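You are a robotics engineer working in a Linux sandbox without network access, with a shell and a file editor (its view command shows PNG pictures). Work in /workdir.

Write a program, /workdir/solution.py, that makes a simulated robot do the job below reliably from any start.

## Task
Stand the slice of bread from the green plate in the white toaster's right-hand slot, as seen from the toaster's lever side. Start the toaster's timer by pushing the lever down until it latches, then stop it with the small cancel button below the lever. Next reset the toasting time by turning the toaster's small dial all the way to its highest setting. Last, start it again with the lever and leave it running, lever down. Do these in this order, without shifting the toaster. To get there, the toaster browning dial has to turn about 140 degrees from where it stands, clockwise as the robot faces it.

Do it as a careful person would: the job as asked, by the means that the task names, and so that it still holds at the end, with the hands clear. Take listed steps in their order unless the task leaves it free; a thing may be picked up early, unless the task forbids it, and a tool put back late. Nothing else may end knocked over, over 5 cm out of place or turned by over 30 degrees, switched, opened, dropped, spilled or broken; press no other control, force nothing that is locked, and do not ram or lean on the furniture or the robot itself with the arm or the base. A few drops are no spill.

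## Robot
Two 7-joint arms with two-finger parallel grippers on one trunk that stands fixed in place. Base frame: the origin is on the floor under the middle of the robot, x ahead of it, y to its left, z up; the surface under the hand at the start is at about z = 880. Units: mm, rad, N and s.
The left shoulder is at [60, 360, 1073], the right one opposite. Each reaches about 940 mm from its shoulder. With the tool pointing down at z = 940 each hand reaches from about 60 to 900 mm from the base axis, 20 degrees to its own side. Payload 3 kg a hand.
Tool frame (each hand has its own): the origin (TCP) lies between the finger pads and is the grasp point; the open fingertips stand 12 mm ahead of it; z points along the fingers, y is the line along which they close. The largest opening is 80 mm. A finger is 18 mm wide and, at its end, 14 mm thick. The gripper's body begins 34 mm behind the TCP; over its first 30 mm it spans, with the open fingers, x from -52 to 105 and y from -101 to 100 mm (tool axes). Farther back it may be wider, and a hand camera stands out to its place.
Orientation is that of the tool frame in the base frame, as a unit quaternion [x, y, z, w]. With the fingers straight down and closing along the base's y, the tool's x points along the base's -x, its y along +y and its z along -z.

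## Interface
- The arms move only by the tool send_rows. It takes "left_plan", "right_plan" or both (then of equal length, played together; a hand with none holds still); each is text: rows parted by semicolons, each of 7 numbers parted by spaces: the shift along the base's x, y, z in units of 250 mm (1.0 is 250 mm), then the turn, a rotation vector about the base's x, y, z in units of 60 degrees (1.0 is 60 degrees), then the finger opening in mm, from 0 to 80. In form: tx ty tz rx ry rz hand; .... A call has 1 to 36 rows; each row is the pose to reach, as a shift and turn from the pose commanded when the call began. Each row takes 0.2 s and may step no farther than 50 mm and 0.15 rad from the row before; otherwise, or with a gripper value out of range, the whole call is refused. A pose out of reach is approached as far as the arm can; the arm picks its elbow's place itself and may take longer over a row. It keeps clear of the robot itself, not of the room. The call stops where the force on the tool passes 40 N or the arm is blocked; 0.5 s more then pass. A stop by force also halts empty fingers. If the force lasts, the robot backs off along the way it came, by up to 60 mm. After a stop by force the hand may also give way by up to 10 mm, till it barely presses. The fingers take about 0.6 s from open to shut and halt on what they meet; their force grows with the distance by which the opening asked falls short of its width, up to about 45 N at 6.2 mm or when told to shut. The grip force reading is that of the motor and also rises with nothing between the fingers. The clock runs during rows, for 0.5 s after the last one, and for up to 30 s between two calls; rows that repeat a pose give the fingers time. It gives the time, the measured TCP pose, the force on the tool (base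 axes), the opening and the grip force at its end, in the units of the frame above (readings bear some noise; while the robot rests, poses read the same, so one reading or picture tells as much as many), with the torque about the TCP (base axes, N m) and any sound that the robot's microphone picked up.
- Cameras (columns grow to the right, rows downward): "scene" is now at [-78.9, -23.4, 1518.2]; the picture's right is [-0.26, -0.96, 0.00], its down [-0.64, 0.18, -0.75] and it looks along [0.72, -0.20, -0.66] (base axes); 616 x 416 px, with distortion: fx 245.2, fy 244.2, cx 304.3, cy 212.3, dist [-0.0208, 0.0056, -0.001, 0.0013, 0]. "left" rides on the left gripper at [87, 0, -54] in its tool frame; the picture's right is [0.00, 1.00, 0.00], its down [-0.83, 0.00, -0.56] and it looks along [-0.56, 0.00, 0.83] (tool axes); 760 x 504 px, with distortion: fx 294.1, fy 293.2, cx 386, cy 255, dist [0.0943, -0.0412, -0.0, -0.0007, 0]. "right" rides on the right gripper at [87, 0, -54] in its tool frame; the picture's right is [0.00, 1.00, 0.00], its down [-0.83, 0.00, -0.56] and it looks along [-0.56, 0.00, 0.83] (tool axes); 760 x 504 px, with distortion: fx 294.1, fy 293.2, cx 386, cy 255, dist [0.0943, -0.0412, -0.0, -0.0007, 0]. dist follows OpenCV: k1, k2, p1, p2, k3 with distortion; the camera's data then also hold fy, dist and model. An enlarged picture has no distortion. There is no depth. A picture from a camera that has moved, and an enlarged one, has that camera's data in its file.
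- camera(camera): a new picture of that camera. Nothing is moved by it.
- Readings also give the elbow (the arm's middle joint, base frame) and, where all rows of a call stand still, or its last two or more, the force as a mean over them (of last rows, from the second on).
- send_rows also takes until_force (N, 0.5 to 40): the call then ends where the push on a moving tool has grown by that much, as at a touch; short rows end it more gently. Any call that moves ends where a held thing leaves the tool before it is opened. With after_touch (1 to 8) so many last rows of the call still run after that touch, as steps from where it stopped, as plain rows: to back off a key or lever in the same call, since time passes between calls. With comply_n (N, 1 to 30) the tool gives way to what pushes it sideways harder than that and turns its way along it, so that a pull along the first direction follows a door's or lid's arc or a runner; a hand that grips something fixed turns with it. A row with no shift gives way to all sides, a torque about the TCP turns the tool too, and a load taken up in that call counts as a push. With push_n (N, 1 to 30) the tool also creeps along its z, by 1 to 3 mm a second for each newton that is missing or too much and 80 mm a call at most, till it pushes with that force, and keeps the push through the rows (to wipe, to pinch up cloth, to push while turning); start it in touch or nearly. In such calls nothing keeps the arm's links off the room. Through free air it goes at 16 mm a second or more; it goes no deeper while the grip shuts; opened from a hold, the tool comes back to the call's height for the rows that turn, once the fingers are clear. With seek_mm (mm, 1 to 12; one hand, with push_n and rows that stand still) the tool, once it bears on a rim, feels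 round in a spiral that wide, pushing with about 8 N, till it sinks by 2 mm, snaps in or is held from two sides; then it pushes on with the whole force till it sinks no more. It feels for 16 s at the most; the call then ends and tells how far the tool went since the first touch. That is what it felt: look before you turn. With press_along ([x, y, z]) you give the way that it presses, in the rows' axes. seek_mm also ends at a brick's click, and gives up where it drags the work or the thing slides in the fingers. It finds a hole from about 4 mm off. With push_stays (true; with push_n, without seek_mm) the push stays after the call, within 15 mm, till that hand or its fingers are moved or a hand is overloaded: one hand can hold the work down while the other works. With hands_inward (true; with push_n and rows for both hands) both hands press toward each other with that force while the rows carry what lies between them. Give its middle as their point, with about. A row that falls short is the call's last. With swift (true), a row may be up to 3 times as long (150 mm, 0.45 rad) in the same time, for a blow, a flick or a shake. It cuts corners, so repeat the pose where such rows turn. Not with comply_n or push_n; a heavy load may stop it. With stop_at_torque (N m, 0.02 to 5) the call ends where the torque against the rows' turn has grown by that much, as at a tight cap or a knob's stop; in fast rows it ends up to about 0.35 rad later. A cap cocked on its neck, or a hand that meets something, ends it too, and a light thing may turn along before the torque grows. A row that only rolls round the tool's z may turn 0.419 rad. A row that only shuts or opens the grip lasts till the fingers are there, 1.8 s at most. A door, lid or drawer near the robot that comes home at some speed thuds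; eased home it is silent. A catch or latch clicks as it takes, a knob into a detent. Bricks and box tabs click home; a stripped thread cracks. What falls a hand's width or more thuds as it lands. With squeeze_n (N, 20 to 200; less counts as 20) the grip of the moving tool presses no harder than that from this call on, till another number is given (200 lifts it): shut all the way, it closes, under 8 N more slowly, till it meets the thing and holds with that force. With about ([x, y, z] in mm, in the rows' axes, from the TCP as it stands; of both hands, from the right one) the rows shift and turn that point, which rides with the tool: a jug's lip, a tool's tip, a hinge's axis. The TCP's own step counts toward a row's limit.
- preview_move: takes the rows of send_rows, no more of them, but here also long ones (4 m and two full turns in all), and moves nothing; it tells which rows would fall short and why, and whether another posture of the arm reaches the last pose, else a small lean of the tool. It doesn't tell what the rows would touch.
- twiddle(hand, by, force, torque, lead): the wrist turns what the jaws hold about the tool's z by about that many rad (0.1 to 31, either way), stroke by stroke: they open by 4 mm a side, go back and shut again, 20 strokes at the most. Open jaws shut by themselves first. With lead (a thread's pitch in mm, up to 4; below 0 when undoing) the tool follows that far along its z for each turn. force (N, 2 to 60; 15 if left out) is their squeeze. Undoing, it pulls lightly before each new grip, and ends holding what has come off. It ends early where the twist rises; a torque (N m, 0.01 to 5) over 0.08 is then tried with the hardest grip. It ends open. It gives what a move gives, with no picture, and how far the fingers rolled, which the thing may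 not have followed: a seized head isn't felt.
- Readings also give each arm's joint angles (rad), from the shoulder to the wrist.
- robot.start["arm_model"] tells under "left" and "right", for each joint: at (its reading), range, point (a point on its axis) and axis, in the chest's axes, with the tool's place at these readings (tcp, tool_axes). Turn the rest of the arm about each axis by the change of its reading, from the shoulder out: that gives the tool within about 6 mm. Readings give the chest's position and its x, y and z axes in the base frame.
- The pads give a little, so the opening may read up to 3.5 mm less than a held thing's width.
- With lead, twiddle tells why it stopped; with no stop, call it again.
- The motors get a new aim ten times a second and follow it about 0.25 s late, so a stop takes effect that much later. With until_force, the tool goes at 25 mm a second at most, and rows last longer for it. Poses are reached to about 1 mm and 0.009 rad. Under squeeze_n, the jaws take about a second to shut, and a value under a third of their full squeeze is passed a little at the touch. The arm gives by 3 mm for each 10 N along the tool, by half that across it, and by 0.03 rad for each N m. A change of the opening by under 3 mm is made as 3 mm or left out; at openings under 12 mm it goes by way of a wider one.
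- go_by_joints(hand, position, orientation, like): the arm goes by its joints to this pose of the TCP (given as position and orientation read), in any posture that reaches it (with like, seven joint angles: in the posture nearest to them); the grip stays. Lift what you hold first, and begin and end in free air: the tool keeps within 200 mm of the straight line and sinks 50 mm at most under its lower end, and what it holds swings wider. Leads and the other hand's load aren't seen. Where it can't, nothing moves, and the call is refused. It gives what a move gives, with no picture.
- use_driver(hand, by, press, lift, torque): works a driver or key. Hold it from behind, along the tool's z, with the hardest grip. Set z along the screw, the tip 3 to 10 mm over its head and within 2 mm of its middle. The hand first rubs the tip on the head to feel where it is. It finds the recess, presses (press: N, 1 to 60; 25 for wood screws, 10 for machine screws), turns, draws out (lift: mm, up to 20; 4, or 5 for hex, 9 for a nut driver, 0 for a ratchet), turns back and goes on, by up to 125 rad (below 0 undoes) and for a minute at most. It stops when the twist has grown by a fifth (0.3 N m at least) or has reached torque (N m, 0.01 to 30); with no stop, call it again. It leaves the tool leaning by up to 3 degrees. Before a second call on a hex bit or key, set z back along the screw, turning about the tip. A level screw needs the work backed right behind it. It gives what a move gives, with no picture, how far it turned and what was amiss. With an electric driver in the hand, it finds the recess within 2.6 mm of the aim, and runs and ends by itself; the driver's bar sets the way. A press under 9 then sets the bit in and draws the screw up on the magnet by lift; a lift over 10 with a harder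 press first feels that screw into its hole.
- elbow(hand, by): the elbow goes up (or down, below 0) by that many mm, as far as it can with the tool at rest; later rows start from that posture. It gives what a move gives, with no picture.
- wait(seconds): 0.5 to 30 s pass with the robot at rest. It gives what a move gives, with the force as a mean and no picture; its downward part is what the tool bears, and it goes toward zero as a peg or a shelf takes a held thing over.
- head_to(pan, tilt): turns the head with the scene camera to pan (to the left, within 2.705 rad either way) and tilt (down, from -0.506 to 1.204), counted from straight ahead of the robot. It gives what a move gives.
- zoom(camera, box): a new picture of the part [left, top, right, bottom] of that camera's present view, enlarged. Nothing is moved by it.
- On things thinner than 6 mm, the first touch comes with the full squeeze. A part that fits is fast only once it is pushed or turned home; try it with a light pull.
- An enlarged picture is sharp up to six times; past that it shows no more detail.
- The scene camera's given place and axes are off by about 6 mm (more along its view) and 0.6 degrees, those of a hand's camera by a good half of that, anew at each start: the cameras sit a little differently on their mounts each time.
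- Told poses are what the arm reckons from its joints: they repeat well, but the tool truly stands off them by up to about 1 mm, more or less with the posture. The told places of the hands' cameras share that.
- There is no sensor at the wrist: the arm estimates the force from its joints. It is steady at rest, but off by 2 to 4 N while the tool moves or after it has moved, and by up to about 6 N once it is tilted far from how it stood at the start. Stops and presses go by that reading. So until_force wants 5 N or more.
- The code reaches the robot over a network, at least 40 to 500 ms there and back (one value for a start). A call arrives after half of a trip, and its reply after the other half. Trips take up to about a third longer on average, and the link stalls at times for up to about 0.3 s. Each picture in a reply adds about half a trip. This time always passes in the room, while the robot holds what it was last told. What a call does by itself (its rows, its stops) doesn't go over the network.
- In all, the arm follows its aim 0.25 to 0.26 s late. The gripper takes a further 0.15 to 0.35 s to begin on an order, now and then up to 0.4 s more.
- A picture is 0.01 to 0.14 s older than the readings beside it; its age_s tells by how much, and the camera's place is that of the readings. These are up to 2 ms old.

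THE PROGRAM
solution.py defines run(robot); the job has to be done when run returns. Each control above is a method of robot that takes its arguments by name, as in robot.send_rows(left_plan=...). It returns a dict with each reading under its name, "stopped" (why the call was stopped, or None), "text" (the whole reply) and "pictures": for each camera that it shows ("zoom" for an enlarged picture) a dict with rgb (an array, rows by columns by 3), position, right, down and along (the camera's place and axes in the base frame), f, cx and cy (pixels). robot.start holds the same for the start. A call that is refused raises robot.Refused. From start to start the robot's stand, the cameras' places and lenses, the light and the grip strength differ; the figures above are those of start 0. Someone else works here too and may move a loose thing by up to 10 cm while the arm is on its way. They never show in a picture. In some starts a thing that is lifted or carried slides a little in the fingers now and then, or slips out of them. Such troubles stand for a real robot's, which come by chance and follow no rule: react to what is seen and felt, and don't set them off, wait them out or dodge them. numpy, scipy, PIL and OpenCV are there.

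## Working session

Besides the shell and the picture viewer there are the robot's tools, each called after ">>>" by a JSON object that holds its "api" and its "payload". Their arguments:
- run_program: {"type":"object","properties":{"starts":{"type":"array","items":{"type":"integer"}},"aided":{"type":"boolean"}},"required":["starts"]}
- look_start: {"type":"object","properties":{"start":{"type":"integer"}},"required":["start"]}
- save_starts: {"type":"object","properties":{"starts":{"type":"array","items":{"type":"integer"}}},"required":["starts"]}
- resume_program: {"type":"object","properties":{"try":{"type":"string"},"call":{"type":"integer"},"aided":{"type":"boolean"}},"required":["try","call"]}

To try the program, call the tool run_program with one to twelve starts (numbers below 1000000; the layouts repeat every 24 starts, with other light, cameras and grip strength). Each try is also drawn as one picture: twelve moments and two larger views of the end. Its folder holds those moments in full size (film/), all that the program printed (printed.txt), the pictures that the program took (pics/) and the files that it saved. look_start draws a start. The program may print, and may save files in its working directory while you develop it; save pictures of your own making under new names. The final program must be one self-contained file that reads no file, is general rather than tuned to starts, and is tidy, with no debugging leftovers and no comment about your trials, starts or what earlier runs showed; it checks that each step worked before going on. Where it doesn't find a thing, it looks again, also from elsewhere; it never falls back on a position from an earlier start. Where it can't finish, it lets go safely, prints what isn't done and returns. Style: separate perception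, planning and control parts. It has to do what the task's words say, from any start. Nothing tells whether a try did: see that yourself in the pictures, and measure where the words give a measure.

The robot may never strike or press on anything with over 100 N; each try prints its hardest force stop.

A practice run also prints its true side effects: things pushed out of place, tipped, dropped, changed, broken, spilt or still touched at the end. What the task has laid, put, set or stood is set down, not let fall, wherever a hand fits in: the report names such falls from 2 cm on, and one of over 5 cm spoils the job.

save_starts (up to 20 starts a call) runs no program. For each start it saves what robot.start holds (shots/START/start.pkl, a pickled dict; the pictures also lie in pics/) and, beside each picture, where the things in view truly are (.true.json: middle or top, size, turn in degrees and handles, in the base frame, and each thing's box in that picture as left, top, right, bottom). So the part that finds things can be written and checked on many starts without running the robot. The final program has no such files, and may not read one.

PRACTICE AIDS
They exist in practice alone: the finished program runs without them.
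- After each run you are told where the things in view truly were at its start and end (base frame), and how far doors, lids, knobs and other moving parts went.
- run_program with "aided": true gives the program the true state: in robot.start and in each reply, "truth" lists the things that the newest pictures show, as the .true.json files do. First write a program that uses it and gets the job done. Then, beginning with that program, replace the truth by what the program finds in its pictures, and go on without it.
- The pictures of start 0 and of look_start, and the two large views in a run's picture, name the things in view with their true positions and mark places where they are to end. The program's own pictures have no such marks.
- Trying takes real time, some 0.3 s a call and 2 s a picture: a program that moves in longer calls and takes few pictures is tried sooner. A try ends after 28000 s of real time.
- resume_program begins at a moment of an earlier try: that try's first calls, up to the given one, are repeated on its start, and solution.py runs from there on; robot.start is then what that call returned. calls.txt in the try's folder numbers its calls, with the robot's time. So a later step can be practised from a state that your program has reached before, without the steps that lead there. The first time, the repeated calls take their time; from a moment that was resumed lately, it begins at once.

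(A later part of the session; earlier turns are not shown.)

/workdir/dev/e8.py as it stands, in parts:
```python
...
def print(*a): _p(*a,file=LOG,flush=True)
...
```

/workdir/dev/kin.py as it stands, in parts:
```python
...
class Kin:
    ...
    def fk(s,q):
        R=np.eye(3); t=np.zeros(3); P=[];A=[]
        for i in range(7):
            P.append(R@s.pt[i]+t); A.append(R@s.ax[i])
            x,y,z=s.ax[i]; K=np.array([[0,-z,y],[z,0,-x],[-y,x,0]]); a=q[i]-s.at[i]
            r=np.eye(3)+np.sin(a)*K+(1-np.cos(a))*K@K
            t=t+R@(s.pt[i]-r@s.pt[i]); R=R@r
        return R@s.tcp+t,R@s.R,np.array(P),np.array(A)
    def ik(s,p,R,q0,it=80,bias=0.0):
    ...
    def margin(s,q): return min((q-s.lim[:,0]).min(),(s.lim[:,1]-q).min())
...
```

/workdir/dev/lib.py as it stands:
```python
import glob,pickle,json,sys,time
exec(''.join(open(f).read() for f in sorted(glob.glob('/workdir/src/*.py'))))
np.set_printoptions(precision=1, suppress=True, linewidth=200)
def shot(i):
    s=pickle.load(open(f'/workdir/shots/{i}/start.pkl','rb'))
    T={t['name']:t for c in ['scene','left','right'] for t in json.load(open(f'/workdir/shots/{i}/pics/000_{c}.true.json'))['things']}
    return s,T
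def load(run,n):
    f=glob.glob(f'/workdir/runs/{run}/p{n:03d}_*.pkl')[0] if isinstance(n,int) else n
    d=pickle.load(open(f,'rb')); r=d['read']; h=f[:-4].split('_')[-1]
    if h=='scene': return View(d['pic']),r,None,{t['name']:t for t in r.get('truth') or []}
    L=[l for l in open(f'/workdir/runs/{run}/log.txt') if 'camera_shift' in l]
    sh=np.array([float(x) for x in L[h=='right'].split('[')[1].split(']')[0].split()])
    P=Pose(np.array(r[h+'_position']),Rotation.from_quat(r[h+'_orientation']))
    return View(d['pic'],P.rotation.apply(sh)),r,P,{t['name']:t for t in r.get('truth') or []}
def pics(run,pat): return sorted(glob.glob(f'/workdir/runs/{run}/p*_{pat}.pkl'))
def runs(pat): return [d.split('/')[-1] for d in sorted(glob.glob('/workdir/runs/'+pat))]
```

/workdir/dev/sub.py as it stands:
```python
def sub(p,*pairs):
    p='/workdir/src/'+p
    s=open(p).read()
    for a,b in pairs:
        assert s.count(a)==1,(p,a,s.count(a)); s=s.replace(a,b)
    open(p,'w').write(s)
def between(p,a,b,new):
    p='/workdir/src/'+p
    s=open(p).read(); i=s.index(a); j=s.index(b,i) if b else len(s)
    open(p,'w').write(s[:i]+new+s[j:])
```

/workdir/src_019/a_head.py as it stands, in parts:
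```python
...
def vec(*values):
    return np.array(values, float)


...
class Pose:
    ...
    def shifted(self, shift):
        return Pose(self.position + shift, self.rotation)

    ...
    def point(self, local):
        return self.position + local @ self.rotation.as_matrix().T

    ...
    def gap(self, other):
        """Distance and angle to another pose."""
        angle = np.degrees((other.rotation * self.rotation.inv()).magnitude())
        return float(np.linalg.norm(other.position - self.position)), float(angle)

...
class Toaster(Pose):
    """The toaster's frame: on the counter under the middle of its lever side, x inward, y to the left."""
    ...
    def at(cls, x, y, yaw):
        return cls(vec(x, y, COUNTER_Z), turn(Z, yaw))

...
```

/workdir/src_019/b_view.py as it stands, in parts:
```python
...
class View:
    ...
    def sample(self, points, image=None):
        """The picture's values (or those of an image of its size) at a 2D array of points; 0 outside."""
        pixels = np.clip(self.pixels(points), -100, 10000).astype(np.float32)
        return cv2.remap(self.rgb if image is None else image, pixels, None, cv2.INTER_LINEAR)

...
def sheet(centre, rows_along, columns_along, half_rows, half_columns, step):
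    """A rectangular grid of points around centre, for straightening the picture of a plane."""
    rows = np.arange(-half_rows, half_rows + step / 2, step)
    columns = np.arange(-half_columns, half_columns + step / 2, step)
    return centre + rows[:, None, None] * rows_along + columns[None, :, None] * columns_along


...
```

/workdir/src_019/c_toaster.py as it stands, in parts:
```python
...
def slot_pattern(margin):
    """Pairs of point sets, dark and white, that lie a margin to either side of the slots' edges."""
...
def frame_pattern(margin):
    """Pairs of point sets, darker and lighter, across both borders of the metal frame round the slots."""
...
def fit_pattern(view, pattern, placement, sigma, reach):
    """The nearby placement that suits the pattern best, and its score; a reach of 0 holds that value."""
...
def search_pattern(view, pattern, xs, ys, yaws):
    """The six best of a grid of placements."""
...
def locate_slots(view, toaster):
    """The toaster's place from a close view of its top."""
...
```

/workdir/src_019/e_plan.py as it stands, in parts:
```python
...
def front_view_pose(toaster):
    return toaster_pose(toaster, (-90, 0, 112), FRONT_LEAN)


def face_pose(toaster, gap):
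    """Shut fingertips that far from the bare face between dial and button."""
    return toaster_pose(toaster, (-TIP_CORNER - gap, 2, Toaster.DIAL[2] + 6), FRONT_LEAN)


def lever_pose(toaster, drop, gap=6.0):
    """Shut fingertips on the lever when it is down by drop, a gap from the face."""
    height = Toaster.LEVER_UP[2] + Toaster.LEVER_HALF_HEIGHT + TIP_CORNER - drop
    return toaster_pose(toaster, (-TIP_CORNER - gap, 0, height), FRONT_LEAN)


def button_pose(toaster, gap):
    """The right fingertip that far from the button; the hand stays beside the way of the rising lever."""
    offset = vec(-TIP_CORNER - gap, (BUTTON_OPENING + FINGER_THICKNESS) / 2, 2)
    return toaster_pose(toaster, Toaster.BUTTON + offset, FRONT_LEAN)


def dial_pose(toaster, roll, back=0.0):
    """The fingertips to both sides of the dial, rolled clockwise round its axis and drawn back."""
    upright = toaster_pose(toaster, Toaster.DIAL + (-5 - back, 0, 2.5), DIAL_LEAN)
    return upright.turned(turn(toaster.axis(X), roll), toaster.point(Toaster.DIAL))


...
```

View /workdir/runs/019_start102/film.png

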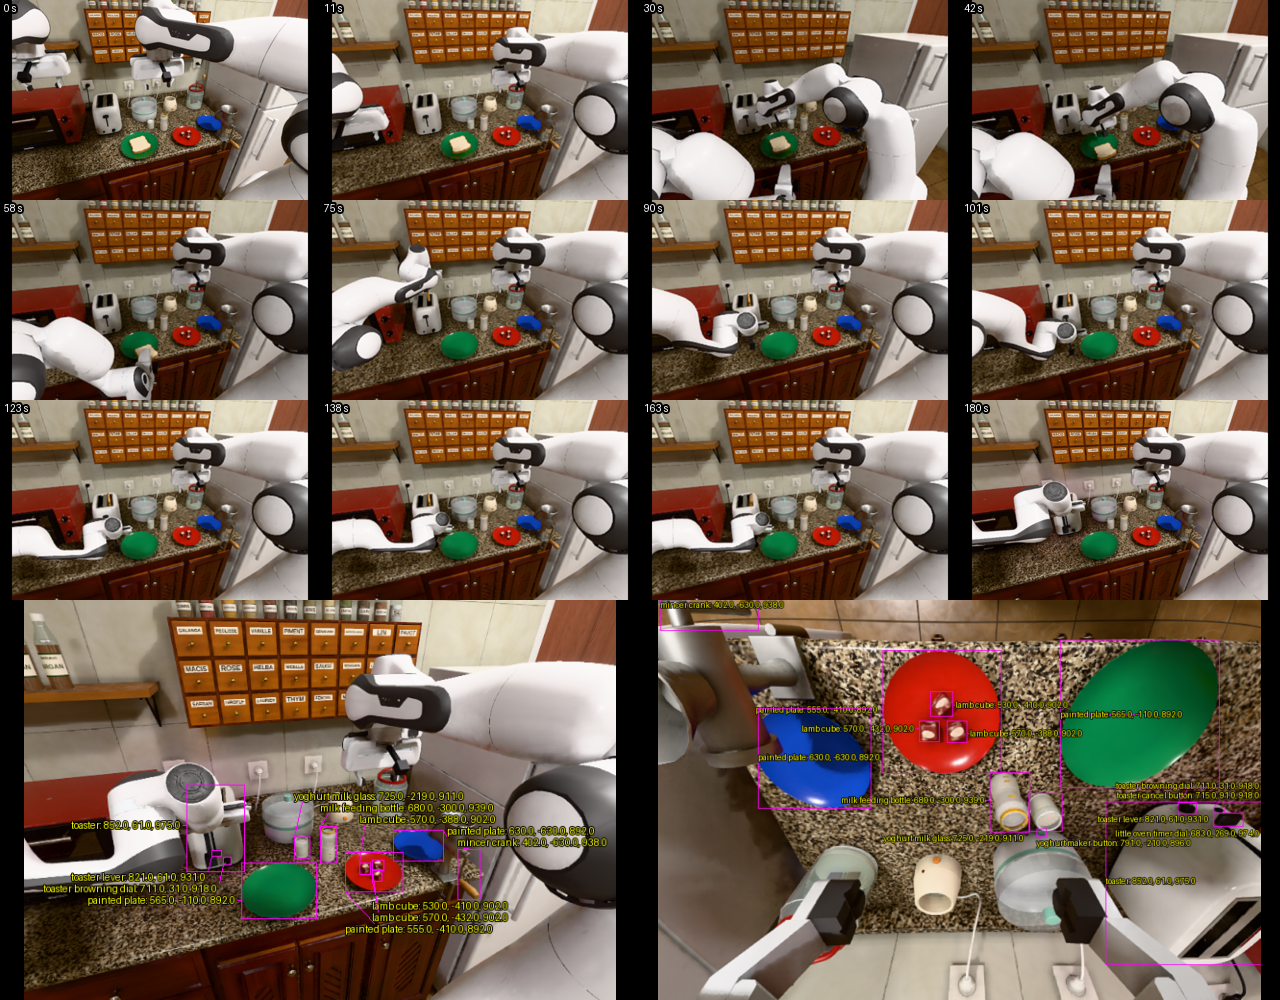

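```bash
cd /workdir; sed -n '/^12 /,/^27 /p' runs/019_start102/log.txt | cut -c1-170; grep cancel runs/019_start102/log.txt runs/019_start106/log.txt| cut -c1-190; cd dev; cat > t22.py <<'E'
from lib import *
np.set_printoptions(precision=2)
for run in ('019_start100','019_start101','019_start102'):
    print(run)
    for f in pics(run,'*_left'):
        v,r,P,T=load(run,f)
        if v.lens.any(): print('  ',f.split('/')[-1][:18],np.array(r['left_joint angles']),r['left_elbow'])
ims=[]
for run in ('019_start102','019_start106'):
    v,r,P,T=load(run,pics(run,'follow_toaster_left')[1]); t=Toaster.at(717.5 if '102' in run else 667.5,60,0)
    g=sheet(t.point(vec(135,0,190)),-X,-Y,120,90,0.6); ims.append(v.sample(g).astype(np.uint8)[...,::-1].copy())
    for st in (vec(*t.position[:2],0),vec(t.position[0],48.5,3.3)):
        print(fit_pattern(v,frame_pattern(1.5),st,0.8,(1,1,.5)))
cv2.imwrite('../v/a.png',np.hstack(ims))
E
python t22.py
```

```text
12 measure_slice send right 12 t 27.6 [582.4, -120.3, 1083.3] F [1.9, 0.0, -0.4] w 80.0 0.1 
13 measure_slice camera right []
   > find_plate [ 565.1 -110.4  905. ]
   > find_bread bread [ 565.5 -110.7  903. ] yaw 10.2 114x108
   > find_bread bread [ 565.5 -110.8  903. ] yaw 10.2 114x108
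   > overhang -52.98635019530883
14 push send right 5 t 29.6 [643.1, -96.8, 985.2] F [1.3, -1.0, 0.4] w 24.4 0.1 
15 slice_unmoved camera right []
   > still_lies True
16 push send right 2 t 30.8 [643.4, -96.8, 935.3] F [-0.6, -0.7, -0.4] w 24.4 0.0 
17 push send right 27 t 36.8 [547.7, -114.6, 906.3] F [1.3, -0.4, 0.3] w 24.4 0.1 
18 push send right 3 t 38.1 [555.2, -113.9, 976.2] F [2.2, 1.2, 0.0] w 24.4 0.0 
19 measure_slice send right 5 t 39.7 [499.9, -135.8, 1084.5] F [1.1, -1.3, -0.1] w 79.8 0.1 
20 measure_slice camera right []
   > find_plate [ 564.1 -110.6  905. ]
   > find_bread bread [ 497.7 -127.1  910.5] yaw 10.1 112x110
   > find_bread bread [ 497.3 -127.2  910.9] yaw 9.9 112x110
   > overhang 15.407998601751387
21 push send right 5 t 41.8 [574.2, -114.3, 976.2] F [1.0, -0.2, -1.0] w 23.7 0.1 
22 slice_unmoved camera right []
   > still_lies True
23 push send right 2 t 43.0 [574.5, -114.1, 926.5] F [2.2, -0.6, 1.2] w 23.7 0.0 
24 push send right 11 t 45.8 [546.1, -118.7, 906.1] F [2.1, -0.1, -0.1] w 23.7 0.0 
25 push send right 3 t 47.0 [553.4, -119.3, 976.2] F [2.3, 1.0, -0.6] w 23.7 0.1 
26 measure_slice send right 5 t 48.6 [500.6, -139.4, 1084.5] F [2.9, 1.1, 0.5] w 80.0 0.0 
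27 measure_slice camera right []
runs/019_start102/log.txt:68 cancel send left 5 t 113.4 [690.4, 109.7, 919.8] F [-0.7, 2.2, -1.3] w 29.8 0.1 
runs/019_start102/log.txt:69 cancel send left 9 t 115.8 [697.8, 109.9, 919.9] F [-3.7, 1.0, -0.6] w 29.9 0.0  heard: click, pop
runs/019_start102/log.txt:70 cancel send left 2 t 116.8 [650.1, 107.2, 920.5] F [2.3, 0.7, -1.4] w 29.8 0.0 
runs/019_start106/log.txt:63 cancel send left 5 t 104.2 [641.5, 111.3, 920.1] F [0.0, -0.8, 0.6] w 29.6 0.1 
runs/019_start106/log.txt:64 cancel send left 9 t 106.7 [648.5, 111.2, 920.5] F [-3.1, -0.7, 0.5] w 29.6 0.1  heard: pop, click
runs/019_start106/log.txt:65 cancel send left 2 t 107.7 [601.0, 108.4, 920.7] F [1.3, -1.8, 0.7] w 29.6 0.0 
019_start100
   p003_survey_left.p [ 0.27  0.23  0.15  1.45 -0.15  1.23  0.45] [202.0, 308.1, 1362.8]
   p032_follow_toaste [-1.38  0.22  1.91  2.   -0.69  0.77  0.88] [144.1, 386.2, 1387.1]
   p034_steady_offset [-2.06 -0.61  2.2   1.37  0.38  0.82  0.2 ] [221.9, 196.1, 1304.1]
   p035_steady_offset [-2.06 -0.61  2.2   1.37  0.38  0.82  0.2 ] [221.9, 196.1, 1304.1]
   p036_steady_offset [-2.06 -0.61  2.2   1.37  0.38  0.82  0.2 ] [221.9, 196.1, 1304.1]
   p037_steady_offset [-2.06 -0.61  2.2   1.37  0.38  0.82  0.2 ] [221.9, 196.1, 1304.1]
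   p040_insert_left.p [-2.05 -0.65  2.24  1.53  0.43  0.62  0.18] [223.8, 182.1, 1292.0]
   p044_insert_left.p [-1.59 -0.32  1.93  1.79  0.09  0.68  0.38] [140.0, 236.0, 1365.0]
   p046_follow_toaste [-1.29  0.01  1.75  1.75 -0.14  1.16  0.51] [135.0, 326.9, 1389.0]
   p048_find_controls [-1.71 -0.11  2.09  2.35 -1.46  0.2   1.81] [140.9, 296.0, 1383.1]
   p060_lever_is_left [-1.72 -0.13  2.1   2.34 -1.44  0.18  1.8 ] [143.0, 291.1, 1380.8]
   p065_lever_is_left [-1.27 -0.43  1.68  2.48 -0.52 -0.09  1.1 ] [97.0, 201.0, 1356.0]
   p068_read_dial_lef [-1.32 -1.13  1.88  2.14  1.65  0.4  -0.44] [63.1, 53.9, 1186.1]
   p096_read_dial_lef [-1.45 -0.87  2.06  2.14  1.52  0.15 -0.48] [101.1, 87.0, 1247.0]
   p104_lever_is_left [-1.19 -0.7   1.83  2.36  1.33  0.1  -0.4 ] [52.0, 125.9, 1301.2]
019_start101
   p003_survey_left.p [ 0.3   0.34  0.21  1.29 -0.2   1.29  0.52] [230.0, 290.0, 1343.0]
   p032_follow_toaste [ 0.12  0.    0.4   1.93 -0.43  0.74  0.77] [132.0, 318.9, 1389.0]
   p034_steady_offset [ 0.22  0.54  0.35  1.2  -0.55  0.95  0.69] [276.9, 282.0, 1303.9]
   p035_steady_offset [ 0.22  0.54  0.35  1.2  -0.55  0.95  0.69] [276.9, 282.0, 1303.9]
   p038_insert_left.p [ 0.19  0.56  0.35  1.39 -0.64  0.76  0.8 ] [284.9, 287.8, 1298.8]
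   p042_insert_left.p [ 0.16  0.22  0.4   1.66 -0.52  0.81  0.8 ] [197.0, 304.9, 1364.1]
   p044_follow_toaste [ 0.11  0.08  0.44  1.65 -0.18  1.2   0.58] [155.0, 314.0, 1382.0]
   p046_find_controls [-0.01  0.13  0.53  2.27 -1.46  0.39  1.79] [170.9, 319.8, 1376.9]
   p058_lever_is_left [ 0.03  0.14  0.49  2.26 -1.48  0.4   1.81] [174.1, 317.8, 1376.1]
   p063_lever_is_left [-0.01  0.14  0.54  2.27 -1.46  0.41  1.78] [174.0, 318.8, 1376.0]
   p066_read_dial_lef [-0.65  1.26  1.46  2.12 -2.1   1.29  1.62] [352.0, 478.0, 1159.9]
   p094_read_dial_lef [-0.65  1.24  1.45  2.12 -2.09  1.27  1.64] [350.0, 476.9, 1166.0]
   p102_lever_is_left [-0.83  1.16  1.63  2.3  -2.01  1.32  1.64] [316.1, 516.1, 1204.0]
019_start102
   p003_survey_left.p [ 0.31  0.57  0.2   0.94 -0.23  1.41  0.49] [281.8, 269.8, 1294.9]
   p039_follow_toaste [ 0.22  0.14  0.28  1.76 -0.45  0.76  0.75] [175.0, 309.9, 1375.1]
   p041_steady_offset [ 0.33  0.79  0.24  0.78 -0.47  1.07  0.58] [320.0, 251.0, 1238.0]
   p042_steady_offset [ 0.33  0.79  0.24  0.78 -0.47  1.07  0.58] [320.0, 251.0, 1238.0]
   p043_steady_offset [ 0.33  0.79  0.24  0.78 -0.47  1.07  0.58] [320.0, 251.0, 1238.0]
   p044_steady_offset [ 0.33  0.79  0.24  0.78 -0.47  1.07  0.58] [320.0, 251.0, 1238.0]
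   p047_insert_left.p [ 0.3   0.74  0.21  1.08 -0.51  0.82  0.68] [315.9, 263.0, 1250.9]
   p051_insert_left.p [ 0.26  0.37  0.28  1.45 -0.5   0.85  0.74] [235.8, 290.1, 1338.8]
   p053_follow_toaste [ 0.2   0.24  0.35  1.44 -0.23  1.25  0.57] [202.1, 302.9, 1361.9]
   p055_find_controls [ 0.29  0.25  0.24  2.1  -1.35  0.45  1.73] [204.9, 296.9, 1359.1]
   p067_lever_is_left [ 0.33  0.24  0.17  2.11 -1.35  0.42  1.73] [201.0, 297.0, 1360.9]
   p072_lever_is_left [ 0.34  0.24  0.17  2.11 -1.36  0.42  1.74] [200.1, 297.0, 1361.2]
   p075_read_dial_lef [-0.56  1.29  1.42  1.95 -2.09  1.28  1.6 ] [363.0, 454.1, 1150.2]
   p103_read_dial_lef [-0.56  1.25  1.41  1.95 -2.07  1.26  1.62] [360.9, 452.0, 1160.0]
   p111_lever_is_left [-0.73  1.15  1.57  2.14 -2.    1.31  1.64] [329.0, 492.1, 1203.1]
(array([716.24,  62.08,  -0.69]), np.float64(0.27195149660110474))
(array([717.4 ,  48.28,   3.48]), np.float64(0.17194779217243195))
(array([667.86,  61.65,  -0.83]), np.float64(0.29091283679008484))
(array([668.28,  48.96,   3.13]), np.float64(0.18348810076713562))
```

View /workdir/v/a.png

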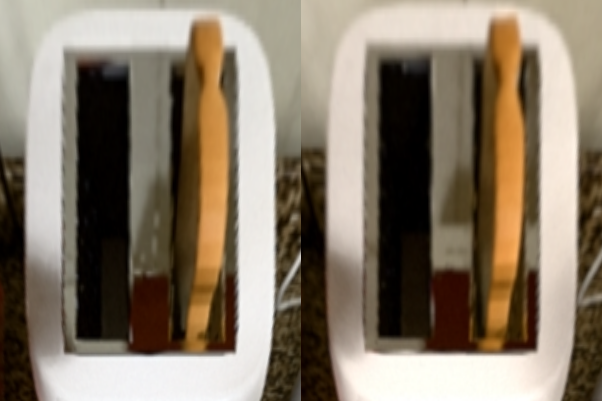

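```bash
cd /workdir/dev; python - <<'E'
from sub import *
between('c_toaster.py','def locate_slots','def control_pattern','''def locate_slots(view, toaster):
    """The toaster's place from a close view of its top: near where it was, or wherever it fits better."""
    def best_near(pattern, placement, reach, step, swing):
        offsets = np.arange(-reach, reach + 1, step)
        x, y, yaw = placement
        return search_pattern(view, pattern, x + offsets, y + offsets, yaw + np.linspace(-swing, swing, 11))[0]

    before = vec(*toaster.position[:2], toaster.yaw)
    guesses = (before, best_near(slot_pattern(8.0), before, 120, 6, 20))
    fits = [fit_pattern(view, frame_pattern(1.5), best_near(frame_pattern(2.5), guess, 24, 1.5, 7), 0.8, (1, 1, 0.5))
            for guess in guesses]
    placement, score = max(fits, key=lambda fit: fit[1])
    return Toaster.at(*placement) if score > 0.14 else None


''')
E
cat > t23.py <<'E'
from lib import *
from kin import Kin
for run in runs('01[89]_*'):
    o=[]
    L=open(f'/workdir/runs/{run}/log.txt').read().split('locate_slots toaster [')[1].split(']')[0].split()
    t=Toaster.at(667.5 if float(L[0])<690 else 717.5,60 if float(L[1])<85 else 110,0)
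    for f in pics(run,'survey_left')[:1]+pics(run,'follow_toaster_left'):
        v,r,P,T=load(run,f); t0=time.time()
        g=locate_slots(v,t); h=locate_slots(v,Toaster.at(t.position[0]+40,t.position[1]-60,8))
        o.append(f'{(g.position-t.position)[:2]} {g.yaw:.1f} /{h.gap(g)[0] if h else -1:.0f}')
    print(run,' | '.join(o),round((time.time()-t0)/2,1))
np.set_printoptions(precision=2)
s,T=shot(14); K=Kin(s,'left')
for (x,y),q0 in (((667.5,110),[-1.29,0.01,1.75,1.75,-0.14,1.16,0.51]),((667.5,60),[0.11,0.08,0.44,1.65,-0.18,1.2,0.58]),((717.5,60),[0.2,0.24,0.35,1.44,-0.23,1.25,0.57])):
    t=Toaster.at(x,y,0); p=front_view_pose(t).shifted(150*Z-50*X)
    q,e=K.ik(p.position,p.rotation,[-1.05,0.95,1.75,2.3,-1.75,1.0,1.5]); P=K.fk(q)[2]
    path=np.array([K.fk(np.array(q0)+(q-q0)*u)[0] for u in np.linspace(0,1,6)])
    print(q,P[3].round(),path.round().tolist())
    for nm,p in (('front',front_view_pose(t)),('face',face_pose(t,0)),('lever up',lever_pose(t,-25)),('lever dn',lever_pose(t,76)),('button',button_pose(t,0)),('dial-',dial_pose(t,-14)),('dial+',dial_pose(t,15))):
        q,e=K.ik(p.position,p.rotation,q); P=K.fk(q)[2]; print('    ',nm,q,'m',round(K.margin(q),2),P[3].round(),P[5].round())
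E
python t23.py
```

```text
018_start16 [-0.7 -0.9] -0.1 /0 | [0.1 0.5] -1.1 /0 | [-0.3  0.1] -0.8 /0 1.0
018_start19 [-2.7  0.5] 0.1 /0 | [-2.1  0.3] 0.0 /0 | [-1.9  1.7] -0.8 /0 1.1
018_start20 [-2.6 -1.7] 0.0 /0 | [-1.9 -0.9] -1.1 /0 | [-3.5 -1.2] -0.6 /0 0.9
018_start21 [-3.2  1.5] 0.0 /0 | [-2.2  1.4] -0.5 /0 | [-1.9  2.2] -0.4 /0 1.1
019_start100 [-2.2 -0.5] 0.1 /0 | [-2.9 -0.4] -0.3 /0 | [-3.   0.8] -0.5 /0 1.2
019_start101 [-3.   1.3] -0.3 /0 | [-2.3  2.3] -1.4 /0 | [-2.7  1.7] -1.1 /0 1.2
019_start102 [-1.8  0.5] 0.2 /0 | [-2.2 -0.1] -0.3 /0 | [-1.3  2.1] -0.7 /0 1.1
019_start103 [-2.5 -0.9] 0.4 /0 | [-2.1 -0.7] -0.3 /0 | [-2.2 -0.5] -0.0 /0 1.1
019_start104 [-0.6 -0.6] -0.0 /0 | [ 0.5 -0.4] -0.6 /0 | [0.3 0.6] -1.0 /0 1.0
019_start105 [-1.4  0.7] 0.1 /0 | [-1.3 -0.4] 0.1 /0 | [-1.8  0.8] 0.0 /0 1.0
019_start106 [-0.8  0.7] -0.1 /0 | [0.5 0.5] -0.5 /0 | [0.3 1.7] -0.8 /0 1.1
019_start107 [-3.1 -0.7] 0.2 /0 | [-2.  -0.7] -0.3 /0 | [-2.8 -1.2] -0.1 /0 1.0
[-1.25  0.88  2.09  2.39 -1.54  1.19  1.47] [ 196.  545. 1305.] [[615.0, 111.0, 1223.0], [601.0, 135.0, 1180.0], [585.0, 145.0, 1149.0], [568.0, 142.0, 1131.0], [550.0, 129.0, 1128.0], [527.0, 110.0, 1142.0]]
     front [-1.01  0.79  1.59  2.36 -1.87  0.96  1.71] m 0.37 [ 248.  505. 1296.] [ 442.  197. 1149.]
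     face [-0.75  0.89  1.27  2.14 -2.02  0.89  1.71] m 0.37 [ 305.  482. 1252.] [ 518.  199. 1081.]
     lever up [-0.98  0.7   1.61  2.12 -1.61  0.89  1.44] m 0.63 [ 240.  482. 1316.] [ 495.  197. 1225.]
     lever dn [-0.82  0.74  1.35  2.15 -1.84  0.82  1.65] m 0.43 [ 273.  470. 1295.] [ 508.  198. 1136.]
     button [-0.86  0.79  1.23  2.2  -2.04  0.75  1.74] m 0.34 [ 279.  494. 1275.] [ 515.  249. 1079.]
     dial- [-0.73  0.95  1.24  2.09 -2.04  0.7   1.84] m 0.24 [ 315.  485. 1234.] [ 533.  204. 1066.]
     dial+ [-0.49  0.78  1.15  2.03 -1.8   1.05  1.55] m 0.52 [ 313.  410. 1273.] [ 514.  124. 1093.]
[-1.08  0.82  2.01  2.3  -1.54  1.22  1.53] [ 224.  507. 1314.] [[614.0, 61.0, 1224.0], [605.0, 69.0, 1102.0], [580.0, 71.0, 1029.0], [555.0, 64.0, 1012.0], [540.0, 54.0, 1051.0], [527.0, 60.0, 1142.0]]
     front [-0.82  0.77  1.52  2.28 -1.83  1.    1.75] m 0.33 [ 271.  468. 1297.] [ 445.  147. 1152.]
     face [-0.6   0.9   1.23  2.06 -1.98  0.93  1.74] m 0.34 [ 322.  445. 1248.] [ 520.  149. 1083.]
     lever up [-0.8   0.7   1.53  2.04 -1.6   0.95  1.48] m 0.59 [ 262.  450. 1313.] [ 498.  148. 1227.]
     lever dn [-0.65  0.76  1.3   2.07 -1.81  0.88  1.67] m 0.41 [ 293.  439. 1288.] [ 510.  147. 1137.]
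     button [-0.71  0.8   1.2   2.14 -1.99  0.81  1.76] m 0.31 [ 298.  463. 1271.] [ 517.  198. 1081.]
     dial- [-0.59  0.96  1.21  2.01 -2.    0.75  1.87] m 0.21 [ 332.  449. 1230.] [ 535.  154. 1068.]
     dial+ [-0.34  0.83  1.11  1.93 -1.77  1.11  1.55] m 0.52 [ 327.  377. 1260.] [ 514.   74. 1093.]
[-0.98  0.82  1.88  2.18 -1.58  1.19  1.47] [ 244.  494. 1307.] [[664.0, 57.0, 1227.0], [659.0, 69.0, 1113.0], [638.0, 73.0, 1044.0], [615.0, 67.0, 1025.0], [596.0, 58.0, 1059.0], [577.0, 60.0, 1142.0]]
     front [-0.74  0.85  1.44  2.14 -1.86  1.01  1.66] m 0.42 [ 296.  465. 1272.] [ 489.  148. 1146.]
     face [-0.55  1.    1.2   1.9  -1.98  0.93  1.62] m 0.46 [ 341.  441. 1218.] [ 562.  150. 1076.]
     lever up [-0.68  0.81  1.45  1.88 -1.65  0.99  1.4 ] m 0.68 [ 294.  445. 1284.] [ 542.  147. 1222.]
     lever dn [-0.59  0.89  1.27  1.92 -1.84  0.92  1.56] m 0.52 [ 320.  440. 1254.] [ 553.  148. 1131.]
     button [-0.66  0.93  1.18  1.98 -1.99  0.83  1.64] m 0.44 [ 321.  466. 1237.] [ 559.  200. 1073.]
     dial- [-0.55  1.08  1.21  1.85 -1.99  0.76  1.73] m 0.35 [ 350.  446. 1196.] [ 575.  155. 1060.]
     dial+ [-0.32  0.95  1.11  1.77 -1.82  1.13  1.45] m 0.63 [ 347.  376. 1227.] [ 557.   75. 1087.]
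```

```bash
cd /workdir && cat mk.sh && wc -l src/* && cat src/a_head* src/b_view* src/bb_fingers* src/c_toaster*
```

```text
#!/bin/bash
cd /workdir; cat src/*.py > solution.py; [ "$1" = final ] || cat dev/hook.py >> solution.py; python -c "import ast;ast.parse(open('solution.py').read())"; wc -l solution.py
  155 src/a_head.py
   72 src/b_view.py
   34 src/bb_fingers.py
  167 src/c_toaster.py
  128 src/d_bread.py
  173 src/e_plan.py
  114 src/f_control.py
  341 src/g_job.py
 1184 total
"""Stand a slice of bread in a toaster's right slot, start it, cancel it, turn it up fully and start it again.

The file has four parts: geometry and object models, perception, planning, and control; the job at the
end strings them together. Lengths are in mm and angles in degrees, in the robot's base frame.
"""
from dataclasses import dataclass, replace

import cv2
import numpy as np
from scipy import ndimage, optimize
from scipy.spatial.transform import Rotation

# ======================================================================================================
# Geometry and object models
# ======================================================================================================

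X, Y, Z = np.eye(3)
COUNTER_Z = 880.0


def vec(*values):
    return np.array(values, float)


def unit(vector):
    return np.asarray(vector, float) / np.linalg.norm(vector)


def turn(axis, degrees):
    return Rotation.from_rotvec(unit(axis) * np.radians(degrees))


def heading(degrees):
    """The level unit vector that many degrees to the left of straight ahead."""
    return turn(Z, degrees).apply(X)


def lifted(points, z):
    """The points moved to height z."""
    points = np.array(points, float)
    points[..., 2] = z
    return points


def fingers_down(lean=0.0, yaw=0.0):
    """Tool orientation with the fingers down, leaning forward by lean, the camera on the near side."""
    return turn(Z, yaw) * turn(Y, 180.0 - lean)


@dataclass
class Pose:
    position: np.ndarray
    rotation: Rotation

    def shifted(self, shift):
        return Pose(self.position + shift, self.rotation)

    def turned(self, rotation, about):
        return Pose(about + rotation.apply(self.position - about), rotation * self.rotation)

    def axis(self, axis):
        return self.rotation.apply(axis)

    def point(self, local):
        return self.position + local @ self.rotation.as_matrix().T

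    def local(self, points):
        return self.rotation.inv().apply(points - self.position)

    def gap(self, other):
        """Distance and angle to another pose."""
        angle = np.degrees((other.rotation * self.rotation.inv()).magnitude())
        return float(np.linalg.norm(other.position - self.position)), float(angle)

    def blend(self, other, share):
        step = (other.rotation * self.rotation.inv()).as_rotvec() * share
        return Pose(self.position + (other.position - self.position) * share,
                    Rotation.from_rotvec(step) * self.rotation)


class Toaster(Pose):
    """The toaster's frame: on the counter under the middle of its lever side, x inward, y to the left."""
    HEIGHT = 190.0
    SLOT_SPAN = (52.0, 218.0)
    SLOT_OFFSET = 28.0
    SLOT_HALF_WIDTH = 16.0
    SLOT_FRAME = 8.0
    SLOT_FLOOR = 119.0
    LEVER_UP = vec(-25.5, 0.0, 158.0)
    LEVER_HALF_HEIGHT = 6.0
    LEVER_TRAVEL = 76.0
    BUTTON = vec(-4.5, 30.0, 38.0)
    BUTTON_RADIUS = 6.0
    BUTTON_TRAVEL = 2.0
    DIAL = vec(-11.5, -30.0, 38.0)
    DIAL_RADIUS = 11.8
    DIAL_HIGHEST = 250.0

    @classmethod
    def at(cls, x, y, yaw):
        return cls(vec(x, y, COUNTER_Z), turn(Z, yaw))

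    def moved(self, local_shift):
        return Toaster(self.point(local_shift), self.rotation)

    @property
    def yaw(self):
        return float(np.degrees(self.rotation.as_rotvec()[2]))


@dataclass
class Worktop:
    """What the bread can lie on: the counter behind its front edge, and the plate."""
    edge_point: np.ndarray
    inward: np.ndarray
    plate: np.ndarray
    PLATE_RADIUS = 110.0
    RIM_Z = COUNTER_Z + 25.0
    WELL_RADIUS = 62.0
    WELL_Z = COUNTER_Z + 11.0

    def depth(self, points):
        """How far behind the counter's edge points lie."""
        return (points - self.edge_point) @ self.inward

    def from_plate(self, points):
        return np.linalg.norm((points - self.plate)[..., :2], axis=-1)

    def height(self, points):
        """The height of the surface under points; 0 over the floor."""
        radius = self.from_plate(points)
        dish = np.interp(radius, (self.WELL_RADIUS, self.PLATE_RADIUS), (self.WELL_Z, self.RIM_Z))
        return np.where(radius <= self.PLATE_RADIUS, dish, np.where(self.depth(points) >= 0, COUNTER_Z, 0.0))


@dataclass
class Bread:
    """A slice lying flat; its axis is the one of its two that points more nearly away from the robot."""
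    centre: np.ndarray
    yaw: float
    length: float
    width: float
    THICKNESS = 12.0
    AREA = 9800.0

    def along(self, distance):
        return self.centre + np.multiply.outer(distance, heading(self.yaw))


class Trouble(Exception):
    """A step that could not be done or confirmed."""


class BreadLost(Trouble):
    """The slice is not where it should be; it has to be looked for again."""


# ======================================================================================================
# Perception
# ======================================================================================================

class View:
    """A picture with its camera model."""

    def __init__(self, picture, shift=(0.0, 0.0, 0.0)):
        self.rgb = np.asarray(picture["rgb"], np.float32)
        self.position = np.asarray(picture["position"], float) + shift
        self.axes = np.array([picture["right"], picture["down"], picture["along"]], float)
        self.focal = vec(picture["f"], picture.get("fy") or picture["f"])
        self.middle = vec(picture["cx"], picture["cy"])
        self.lens = np.zeros(5) if picture.get("dist") is None else np.asarray(picture["dist"], float)
        self.size = vec(self.rgb.shape[1], self.rgb.shape[0])

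    def pixels(self, points):
        """Where points appear; those behind the camera or far to its side land outside the picture."""
        seen = (np.asarray(points, float) - self.position) @ self.axes.T
        x, y = np.moveaxis(seen[..., :2] / np.maximum(seen[..., 2:], 1e-3), -1, 0)
        k1, k2, p1, p2, k3 = self.lens
        r2 = np.minimum(x * x + y * y, 2.6)
        radial = 1 + r2 * (k1 + r2 * (k2 + r2 * k3))
        bent = np.stack([x * radial + 2 * p1 * x * y + p2 * (r2 + 2 * x * x),
                         y * radial + 2 * p2 * x * y + p1 * (r2 + 2 * y * y)], -1)
        return np.where((seen[..., 2:] > 5) & (r2[..., None] < 2.6), bent * self.focal + self.middle, -100.0)

    def shows(self, points):
        pixels = self.pixels(points)
        return np.all((pixels >= 0) & (pixels <= self.size - 1), axis=-1)

    def sample(self, points, image=None):
        """The picture's values (or those of an image of its size) at a 2D array of points; 0 outside."""
        pixels = np.clip(self.pixels(points), -100, 10000).astype(np.float32)
        return cv2.remap(self.rgb if image is None else image, pixels, None, cv2.INTER_LINEAR)

    def box(self, points):
        """The part of the picture around the points, as left, top, right, bottom."""
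        pixels = np.clip(self.pixels(points), 0, self.size)
        return [int(v) for v in (*pixels.min(0), *pixels.max(0))]


def sheet(centre, rows_along, columns_along, half_rows, half_columns, step):
    """A rectangular grid of points around centre, for straightening the picture of a plane."""
    rows = np.arange(-half_rows, half_rows + step / 2, step)
    columns = np.arange(-half_columns, half_columns + step / 2, step)
    return centre + rows[:, None, None] * rows_along + columns[None, :, None] * columns_along


def blur(image, sigma):
    return cv2.GaussianBlur(np.asarray(image, np.float32), (0, 0), sigma)


def opened(mask, size):
    disc = cv2.getStructuringElement(cv2.MORPH_ELLIPSE, (size, size))
    return cv2.morphologyEx(mask.astype(np.uint8), cv2.MORPH_OPEN, disc) > 0


def blobs(mask):
    """The connected parts of a mask, largest first."""
    labels, count = ndimage.label(mask)
    order = np.argsort(-np.bincount(labels.ravel(), minlength=count + 1)[1:])
    return [labels == k + 1 for k in order[:12]]


def border(mask):
    """Row and column indices along the outer border of a mask's largest part."""
    contours, _ = cv2.findContours(mask.astype(np.uint8), cv2.RETR_EXTERNAL, cv2.CHAIN_APPROX_NONE)
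    columns, rows = max(contours, key=cv2.contourArea)[:, 0].T
    return rows, columns
def line(start, end, count):
    return np.linspace(np.array(start, float), np.array(end, float), count)


# ---- where a hand camera truly sits ------------------------------------------------------------------

def pad_pattern(opening, margin):
    """Point pairs in the tool frame, dark and light, across the seams between finger pads and fingers."""
    corner = vec(9.0, opening / 2 + 9.3, -4.6)
    seams = ((line(corner + (0, 0, 3), corner + (0, 0, 14), 8), Y),
             (line(corner + (0, -1.5, -1.4), corner + (0, -7.5, -6.9), 8), unit((0, 1, -1.1))))
    return np.array([((seam - margin * outward) * (1, side, 1), (seam + margin * outward) * (1, side, 1))
                     for seam, outward in seams for side in (-1, 1)])


def camera_shift(view, hand, opening):
    """The correction, in the tool frame, to a hand camera's place that puts the fingers where they are seen."""
    brightness = np.log(blur(view.rgb.mean(-1), 1.0) + 15)

    def contrast(shifts, margin):
        pattern = pad_pattern(opening, margin)
        points = pattern.reshape(-1, 3) - np.atleast_2d(shifts)[:, None]
        values = view.sample(hand.point(points), brightness)
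        values = values.reshape(len(points), *pattern.shape[:3])
        return np.tanh(values[:, :, 1] - values[:, :, 0]).mean((1, 2))

    steps = np.arange(-13.5, 14, 1.5)
    shifts = np.stack(np.meshgrid(steps, steps, steps), -1).reshape(-1, 3)
    rough = shifts[np.argmax(contrast(shifts, 1.8))]
    best = optimize.minimize(lambda shift: -contrast(shift, 0.5)[0], rough, method="Nelder-Mead",
                             options={"initial_simplex": rough + np.vstack([0 * X, np.eye(3)]), "xatol": 0.02})
    return best.x if -best.fun > 0.2 else None




# ---- the toaster -------------------------------------------------------------------------------------

def ring(centre, radius, count=12):
    angles = np.linspace(0, 2 * np.pi, count, endpoint=False)
    return centre + radius * np.stack([0 * angles, np.sin(angles), np.cos(angles)], -1)


def slot_pattern(margin):
    """Pairs of point sets, dark and white, that lie a margin to either side of the slots' edges."""
    top, (near, far) = Toaster.HEIGHT, Toaster.SLOT_SPAN
    outer = Toaster.SLOT_OFFSET + Toaster.SLOT_HALF_WIDTH - margin
    frame = Toaster.SLOT_OFFSET + Toaster.SLOT_HALF_WIDTH + Toaster.SLOT_FRAME + min(margin, 5)
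    pairs = []
    for side in (-1, 1):
        middle = side * Toaster.SLOT_OFFSET
        for start, end in ((near + 10, (near + far) / 2), ((near + far) / 2, far - 10)):
            pairs.append((line((start, side * outer, top), (end, side * outer, top), 6),
                          line((start, side * frame, top), (end, side * frame, top), 6)))
        for edge, inward in ((near, 1), (far, -1)):
            dark, white = edge + inward * (margin + 2), edge - inward * (margin + 10)
            pairs.append((line((dark, middle - 6, top), (dark, middle + 6, top), 6),
                          line((white, middle - 6, top), (white, middle + 6, top), 6)))
    return np.array(pairs)


def frame_pattern(margin):
    """Pairs of point sets, darker and lighter, across both borders of the metal frame round the slots."""
    near, far = Toaster.SLOT_SPAN
    side = Toaster.SLOT_OFFSET + Toaster.SLOT_HALF_WIDTH
    stops = np.linspace(near + 4, far - 4, 6)
    edges = [((a, sign * side), (b, sign * side), sign * Y) for a, b in zip(stops, stops[1:]) for sign in (-1, 1)]
    edges += [((end, sign * 18), (end, sign * 38), outward) for end, outward in ((near, -X), (far, X))
              for sign in (-1, 1)]
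    return np.array([[line((*start, Toaster.HEIGHT), (*end, Toaster.HEIGHT), 6) + (border + step) * outward
                      for step in (-margin, margin)]
                     for start, end, outward in edges for border in (0, Toaster.SLOT_FRAME)])


def front_pattern():
    """Pairs of point sets, dark and white, for the dial, the button and the lever's track."""
    def beside(centre, reach):
        return np.concatenate([line(centre + (0, side * reach, -3), centre + (0, side * reach, 3), 3)
                               for side in (-1, 1)])
    on_face = vec(0, 1, 1)
    return np.array([(ring(Toaster.DIAL + 4 * X, 4, 6), beside(Toaster.DIAL * on_face, 22)),
                     (ring(Toaster.BUTTON, 1.5, 6), beside(Toaster.BUTTON * on_face, 16)),
                     (line((0, 0, 95), (0, 0, 125), 6), beside(vec(0, 0, 110), 25))])


def pattern_contrast(view, whiteness, pattern, placements):
    """For each placement (x, y, yaw) and pair of the pattern, the contrast between white and dark."""
    placements = np.atleast_2d(placements)
    yaw = np.radians(placements[:, 2:])
    u, v, w = pattern.reshape(-1, 3).T
    points = np.stack([placements[:, :1] + u * np.cos(yaw) - v * np.sin(yaw),
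                       placements[:, 1:2] + u * np.sin(yaw) + v * np.cos(yaw),
                       COUNTER_Z + w + 0 * yaw], -1)
    values = view.sample(points, whiteness).reshape(len(placements), *pattern.shape[:3])
    dark, white = values[:, :, 0].mean(-1), values[:, :, 1].mean(-1)
    inside = values.min((2, 3)) > 0
    return inside * (white - dark) / (white + dark + 30)


def fit_pattern(view, pattern, placement, sigma, reach):
    """The nearby placement that suits the pattern best, and its score; a reach of 0 holds that value."""
    whiteness = blur(view.rgb.min(-1), sigma) + 1
    simplex = placement + np.vstack([np.zeros(3), np.diag(reach)])
    best = optimize.minimize(lambda p: -pattern_contrast(view, whiteness, pattern, p).mean(), placement,
                             method="Nelder-Mead", options={"initial_simplex": simplex, "xatol": 0.05})
    return best.x, -best.fun


def search_pattern(view, pattern, xs, ys, yaws):
    """The six best of a grid of placements."""
    placements = np.stack(np.meshgrid(xs, ys, yaws), -1).reshape(-1, 3).astype(float)
    whiteness = blur(view.rgb.min(-1), 1.0) + 1
    scores = np.concatenate([pattern_contrast(view, whiteness, pattern, part).mean(1)
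                             for part in np.array_split(placements, len(placements) // 4000 + 1)])
    return placements[np.argsort(-scores)[:6]]


def find_toaster(view):
    """Search the whole counter for the toaster's slots and controls."""
    slots = slot_pattern(10.0)
    whole = np.concatenate([slots, front_pattern()])
    guesses = search_pattern(view, slots, np.arange(480, 900, 10), np.arange(-500, 500, 7), np.arange(-30, 31, 10))
    placement, score = max((fit_pattern(view, whole, guess, 0.8, (6, 6, 3)) for guess in guesses),
                           key=lambda fit: fit[1])
    return Toaster.at(*placement) if score > 0.3 else None


def locate_slots(view, toaster):
    """The toaster's place from a close view of its top: near where it was, or wherever it fits better."""
    def best_near(pattern, placement, reach, step, swing):
        offsets = np.arange(-reach, reach + 1, step)
        x, y, yaw = placement
        return search_pattern(view, pattern, x + offsets, y + offsets, yaw + np.linspace(-swing, swing, 11))[0]

    before = vec(*toaster.position[:2], toaster.yaw)
    guesses = (before, best_near(slot_pattern(8.0), before, 120, 6, 20))
    fits = [fit_pattern(view, frame_pattern(1.5), best_near(frame_pattern(2.5), guess, 24, 1.5, 7), 0.8, (1, 1, 0.5))
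            for guess in guesses]
    placement, score = max(fits, key=lambda fit: fit[1])
    return Toaster.at(*placement) if score > 0.14 else None


def control_pattern(margin):
    """Pairs of point sets, dark and white, a margin to either side of the outlines of dial and button."""
    pairs = []
    for front, radius in ((Toaster.DIAL, Toaster.DIAL_RADIUS), (Toaster.BUTTON, Toaster.BUTTON_RADIUS)):
        for outward, depth, across in ((Y, 0.5, Z), (-Y, 0.5, Z), (Z, 0.0, Y), (-Z, 1.0, Y)):
            middle = front * (depth, 1, 1) + line(-0.2 * radius * across, 0.2 * radius * across, 5)
            pairs.append((middle + (radius - margin) * outward, middle + (radius + margin) * outward))
    return np.array(pairs)


def locate_controls(view, toaster):
    """The toaster's place from a close view of its lever side, taken from above the dial."""
    x, y, _ = toaster.position
    placement = search_pattern(view, control_pattern(4.0), x + np.arange(-30, 31, 3), y + np.arange(-40, 41, 2),
                               [toaster.yaw])[0]
    for margin in (2.0, 0.8):
        placement, score = fit_pattern(view, control_pattern(margin), placement, 1.0, (2, 1, 0))
    return Toaster.at(*placement) if score > 0.15 else None


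def lever_travel(view, toaster):
    """How far down the lever stands, as a share of its travel; None if it isn't seen."""
    drops = np.arange(-10.0, Toaster.LEVER_TRAVEL + 11)
    knob = Toaster.LEVER_UP - drops[:, None, None] * Z

    def whiteness(offsets):
        points = knob + np.multiply.outer(offsets, Y)
        return view.sample(toaster.point(points)).min(-1).mean(1)

    sides = [(whiteness(side * np.arange(8, 16)), whiteness(side * np.arange(22, 29))) for side in (-1, 1)]
    contrast = np.min([(white - dark) / (white + dark + 30) for dark, white in sides], axis=0)
    contrast = ndimage.uniform_filter1d(contrast, 7)
    return drops[np.argmax(contrast)] / Toaster.LEVER_TRAVEL if contrast.max() > 0.15 else None


def find_dial(view, toaster):
    """The middle of the dial's face and the angle of its white mark, clockwise from the top; or None."""
    step = 0.1
    grid = sheet(toaster.point(Toaster.DIAL), toaster.axis(Z), toaster.axis(-Y), 20, 20, step)
    face = blur(view.sample(grid).mean(-1), 1.5)
    black, white = np.percentile(face, (10, 55))
    lightness = (face - black) / (white - black + 1)
    circles = [cv2.minEnclosingCircle(np.argwhere(disc).astype(np.float32))
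               for level in (0.08, 0.12, 0.18, 0.3) for disc in blobs(opened(lightness < level, 21))[:1]]
    circles = [circle for circle in circles if abs(circle[1] * step - Toaster.DIAL_RADIUS) < 1.5]
    if not circles:
        return None
    (row, column), radius = circles[0]
    rows, columns = np.indices(face.shape)
    offsets = rows - row + 1j * (columns - column)
    marks = blobs(opened((lightness > 0.3) & (np.abs(offsets) < 0.85 * radius), 9))
    if not marks:
        return None
    mark = offsets[marks[0]]
    outward = np.sqrt(np.sum((mark - mark.mean()) ** 2))
    outward *= np.sign((outward / mark.mean()).real)
    return grid[round(row), round(column)], (np.degrees(np.angle(outward)) + 50) % 360 - 50
```

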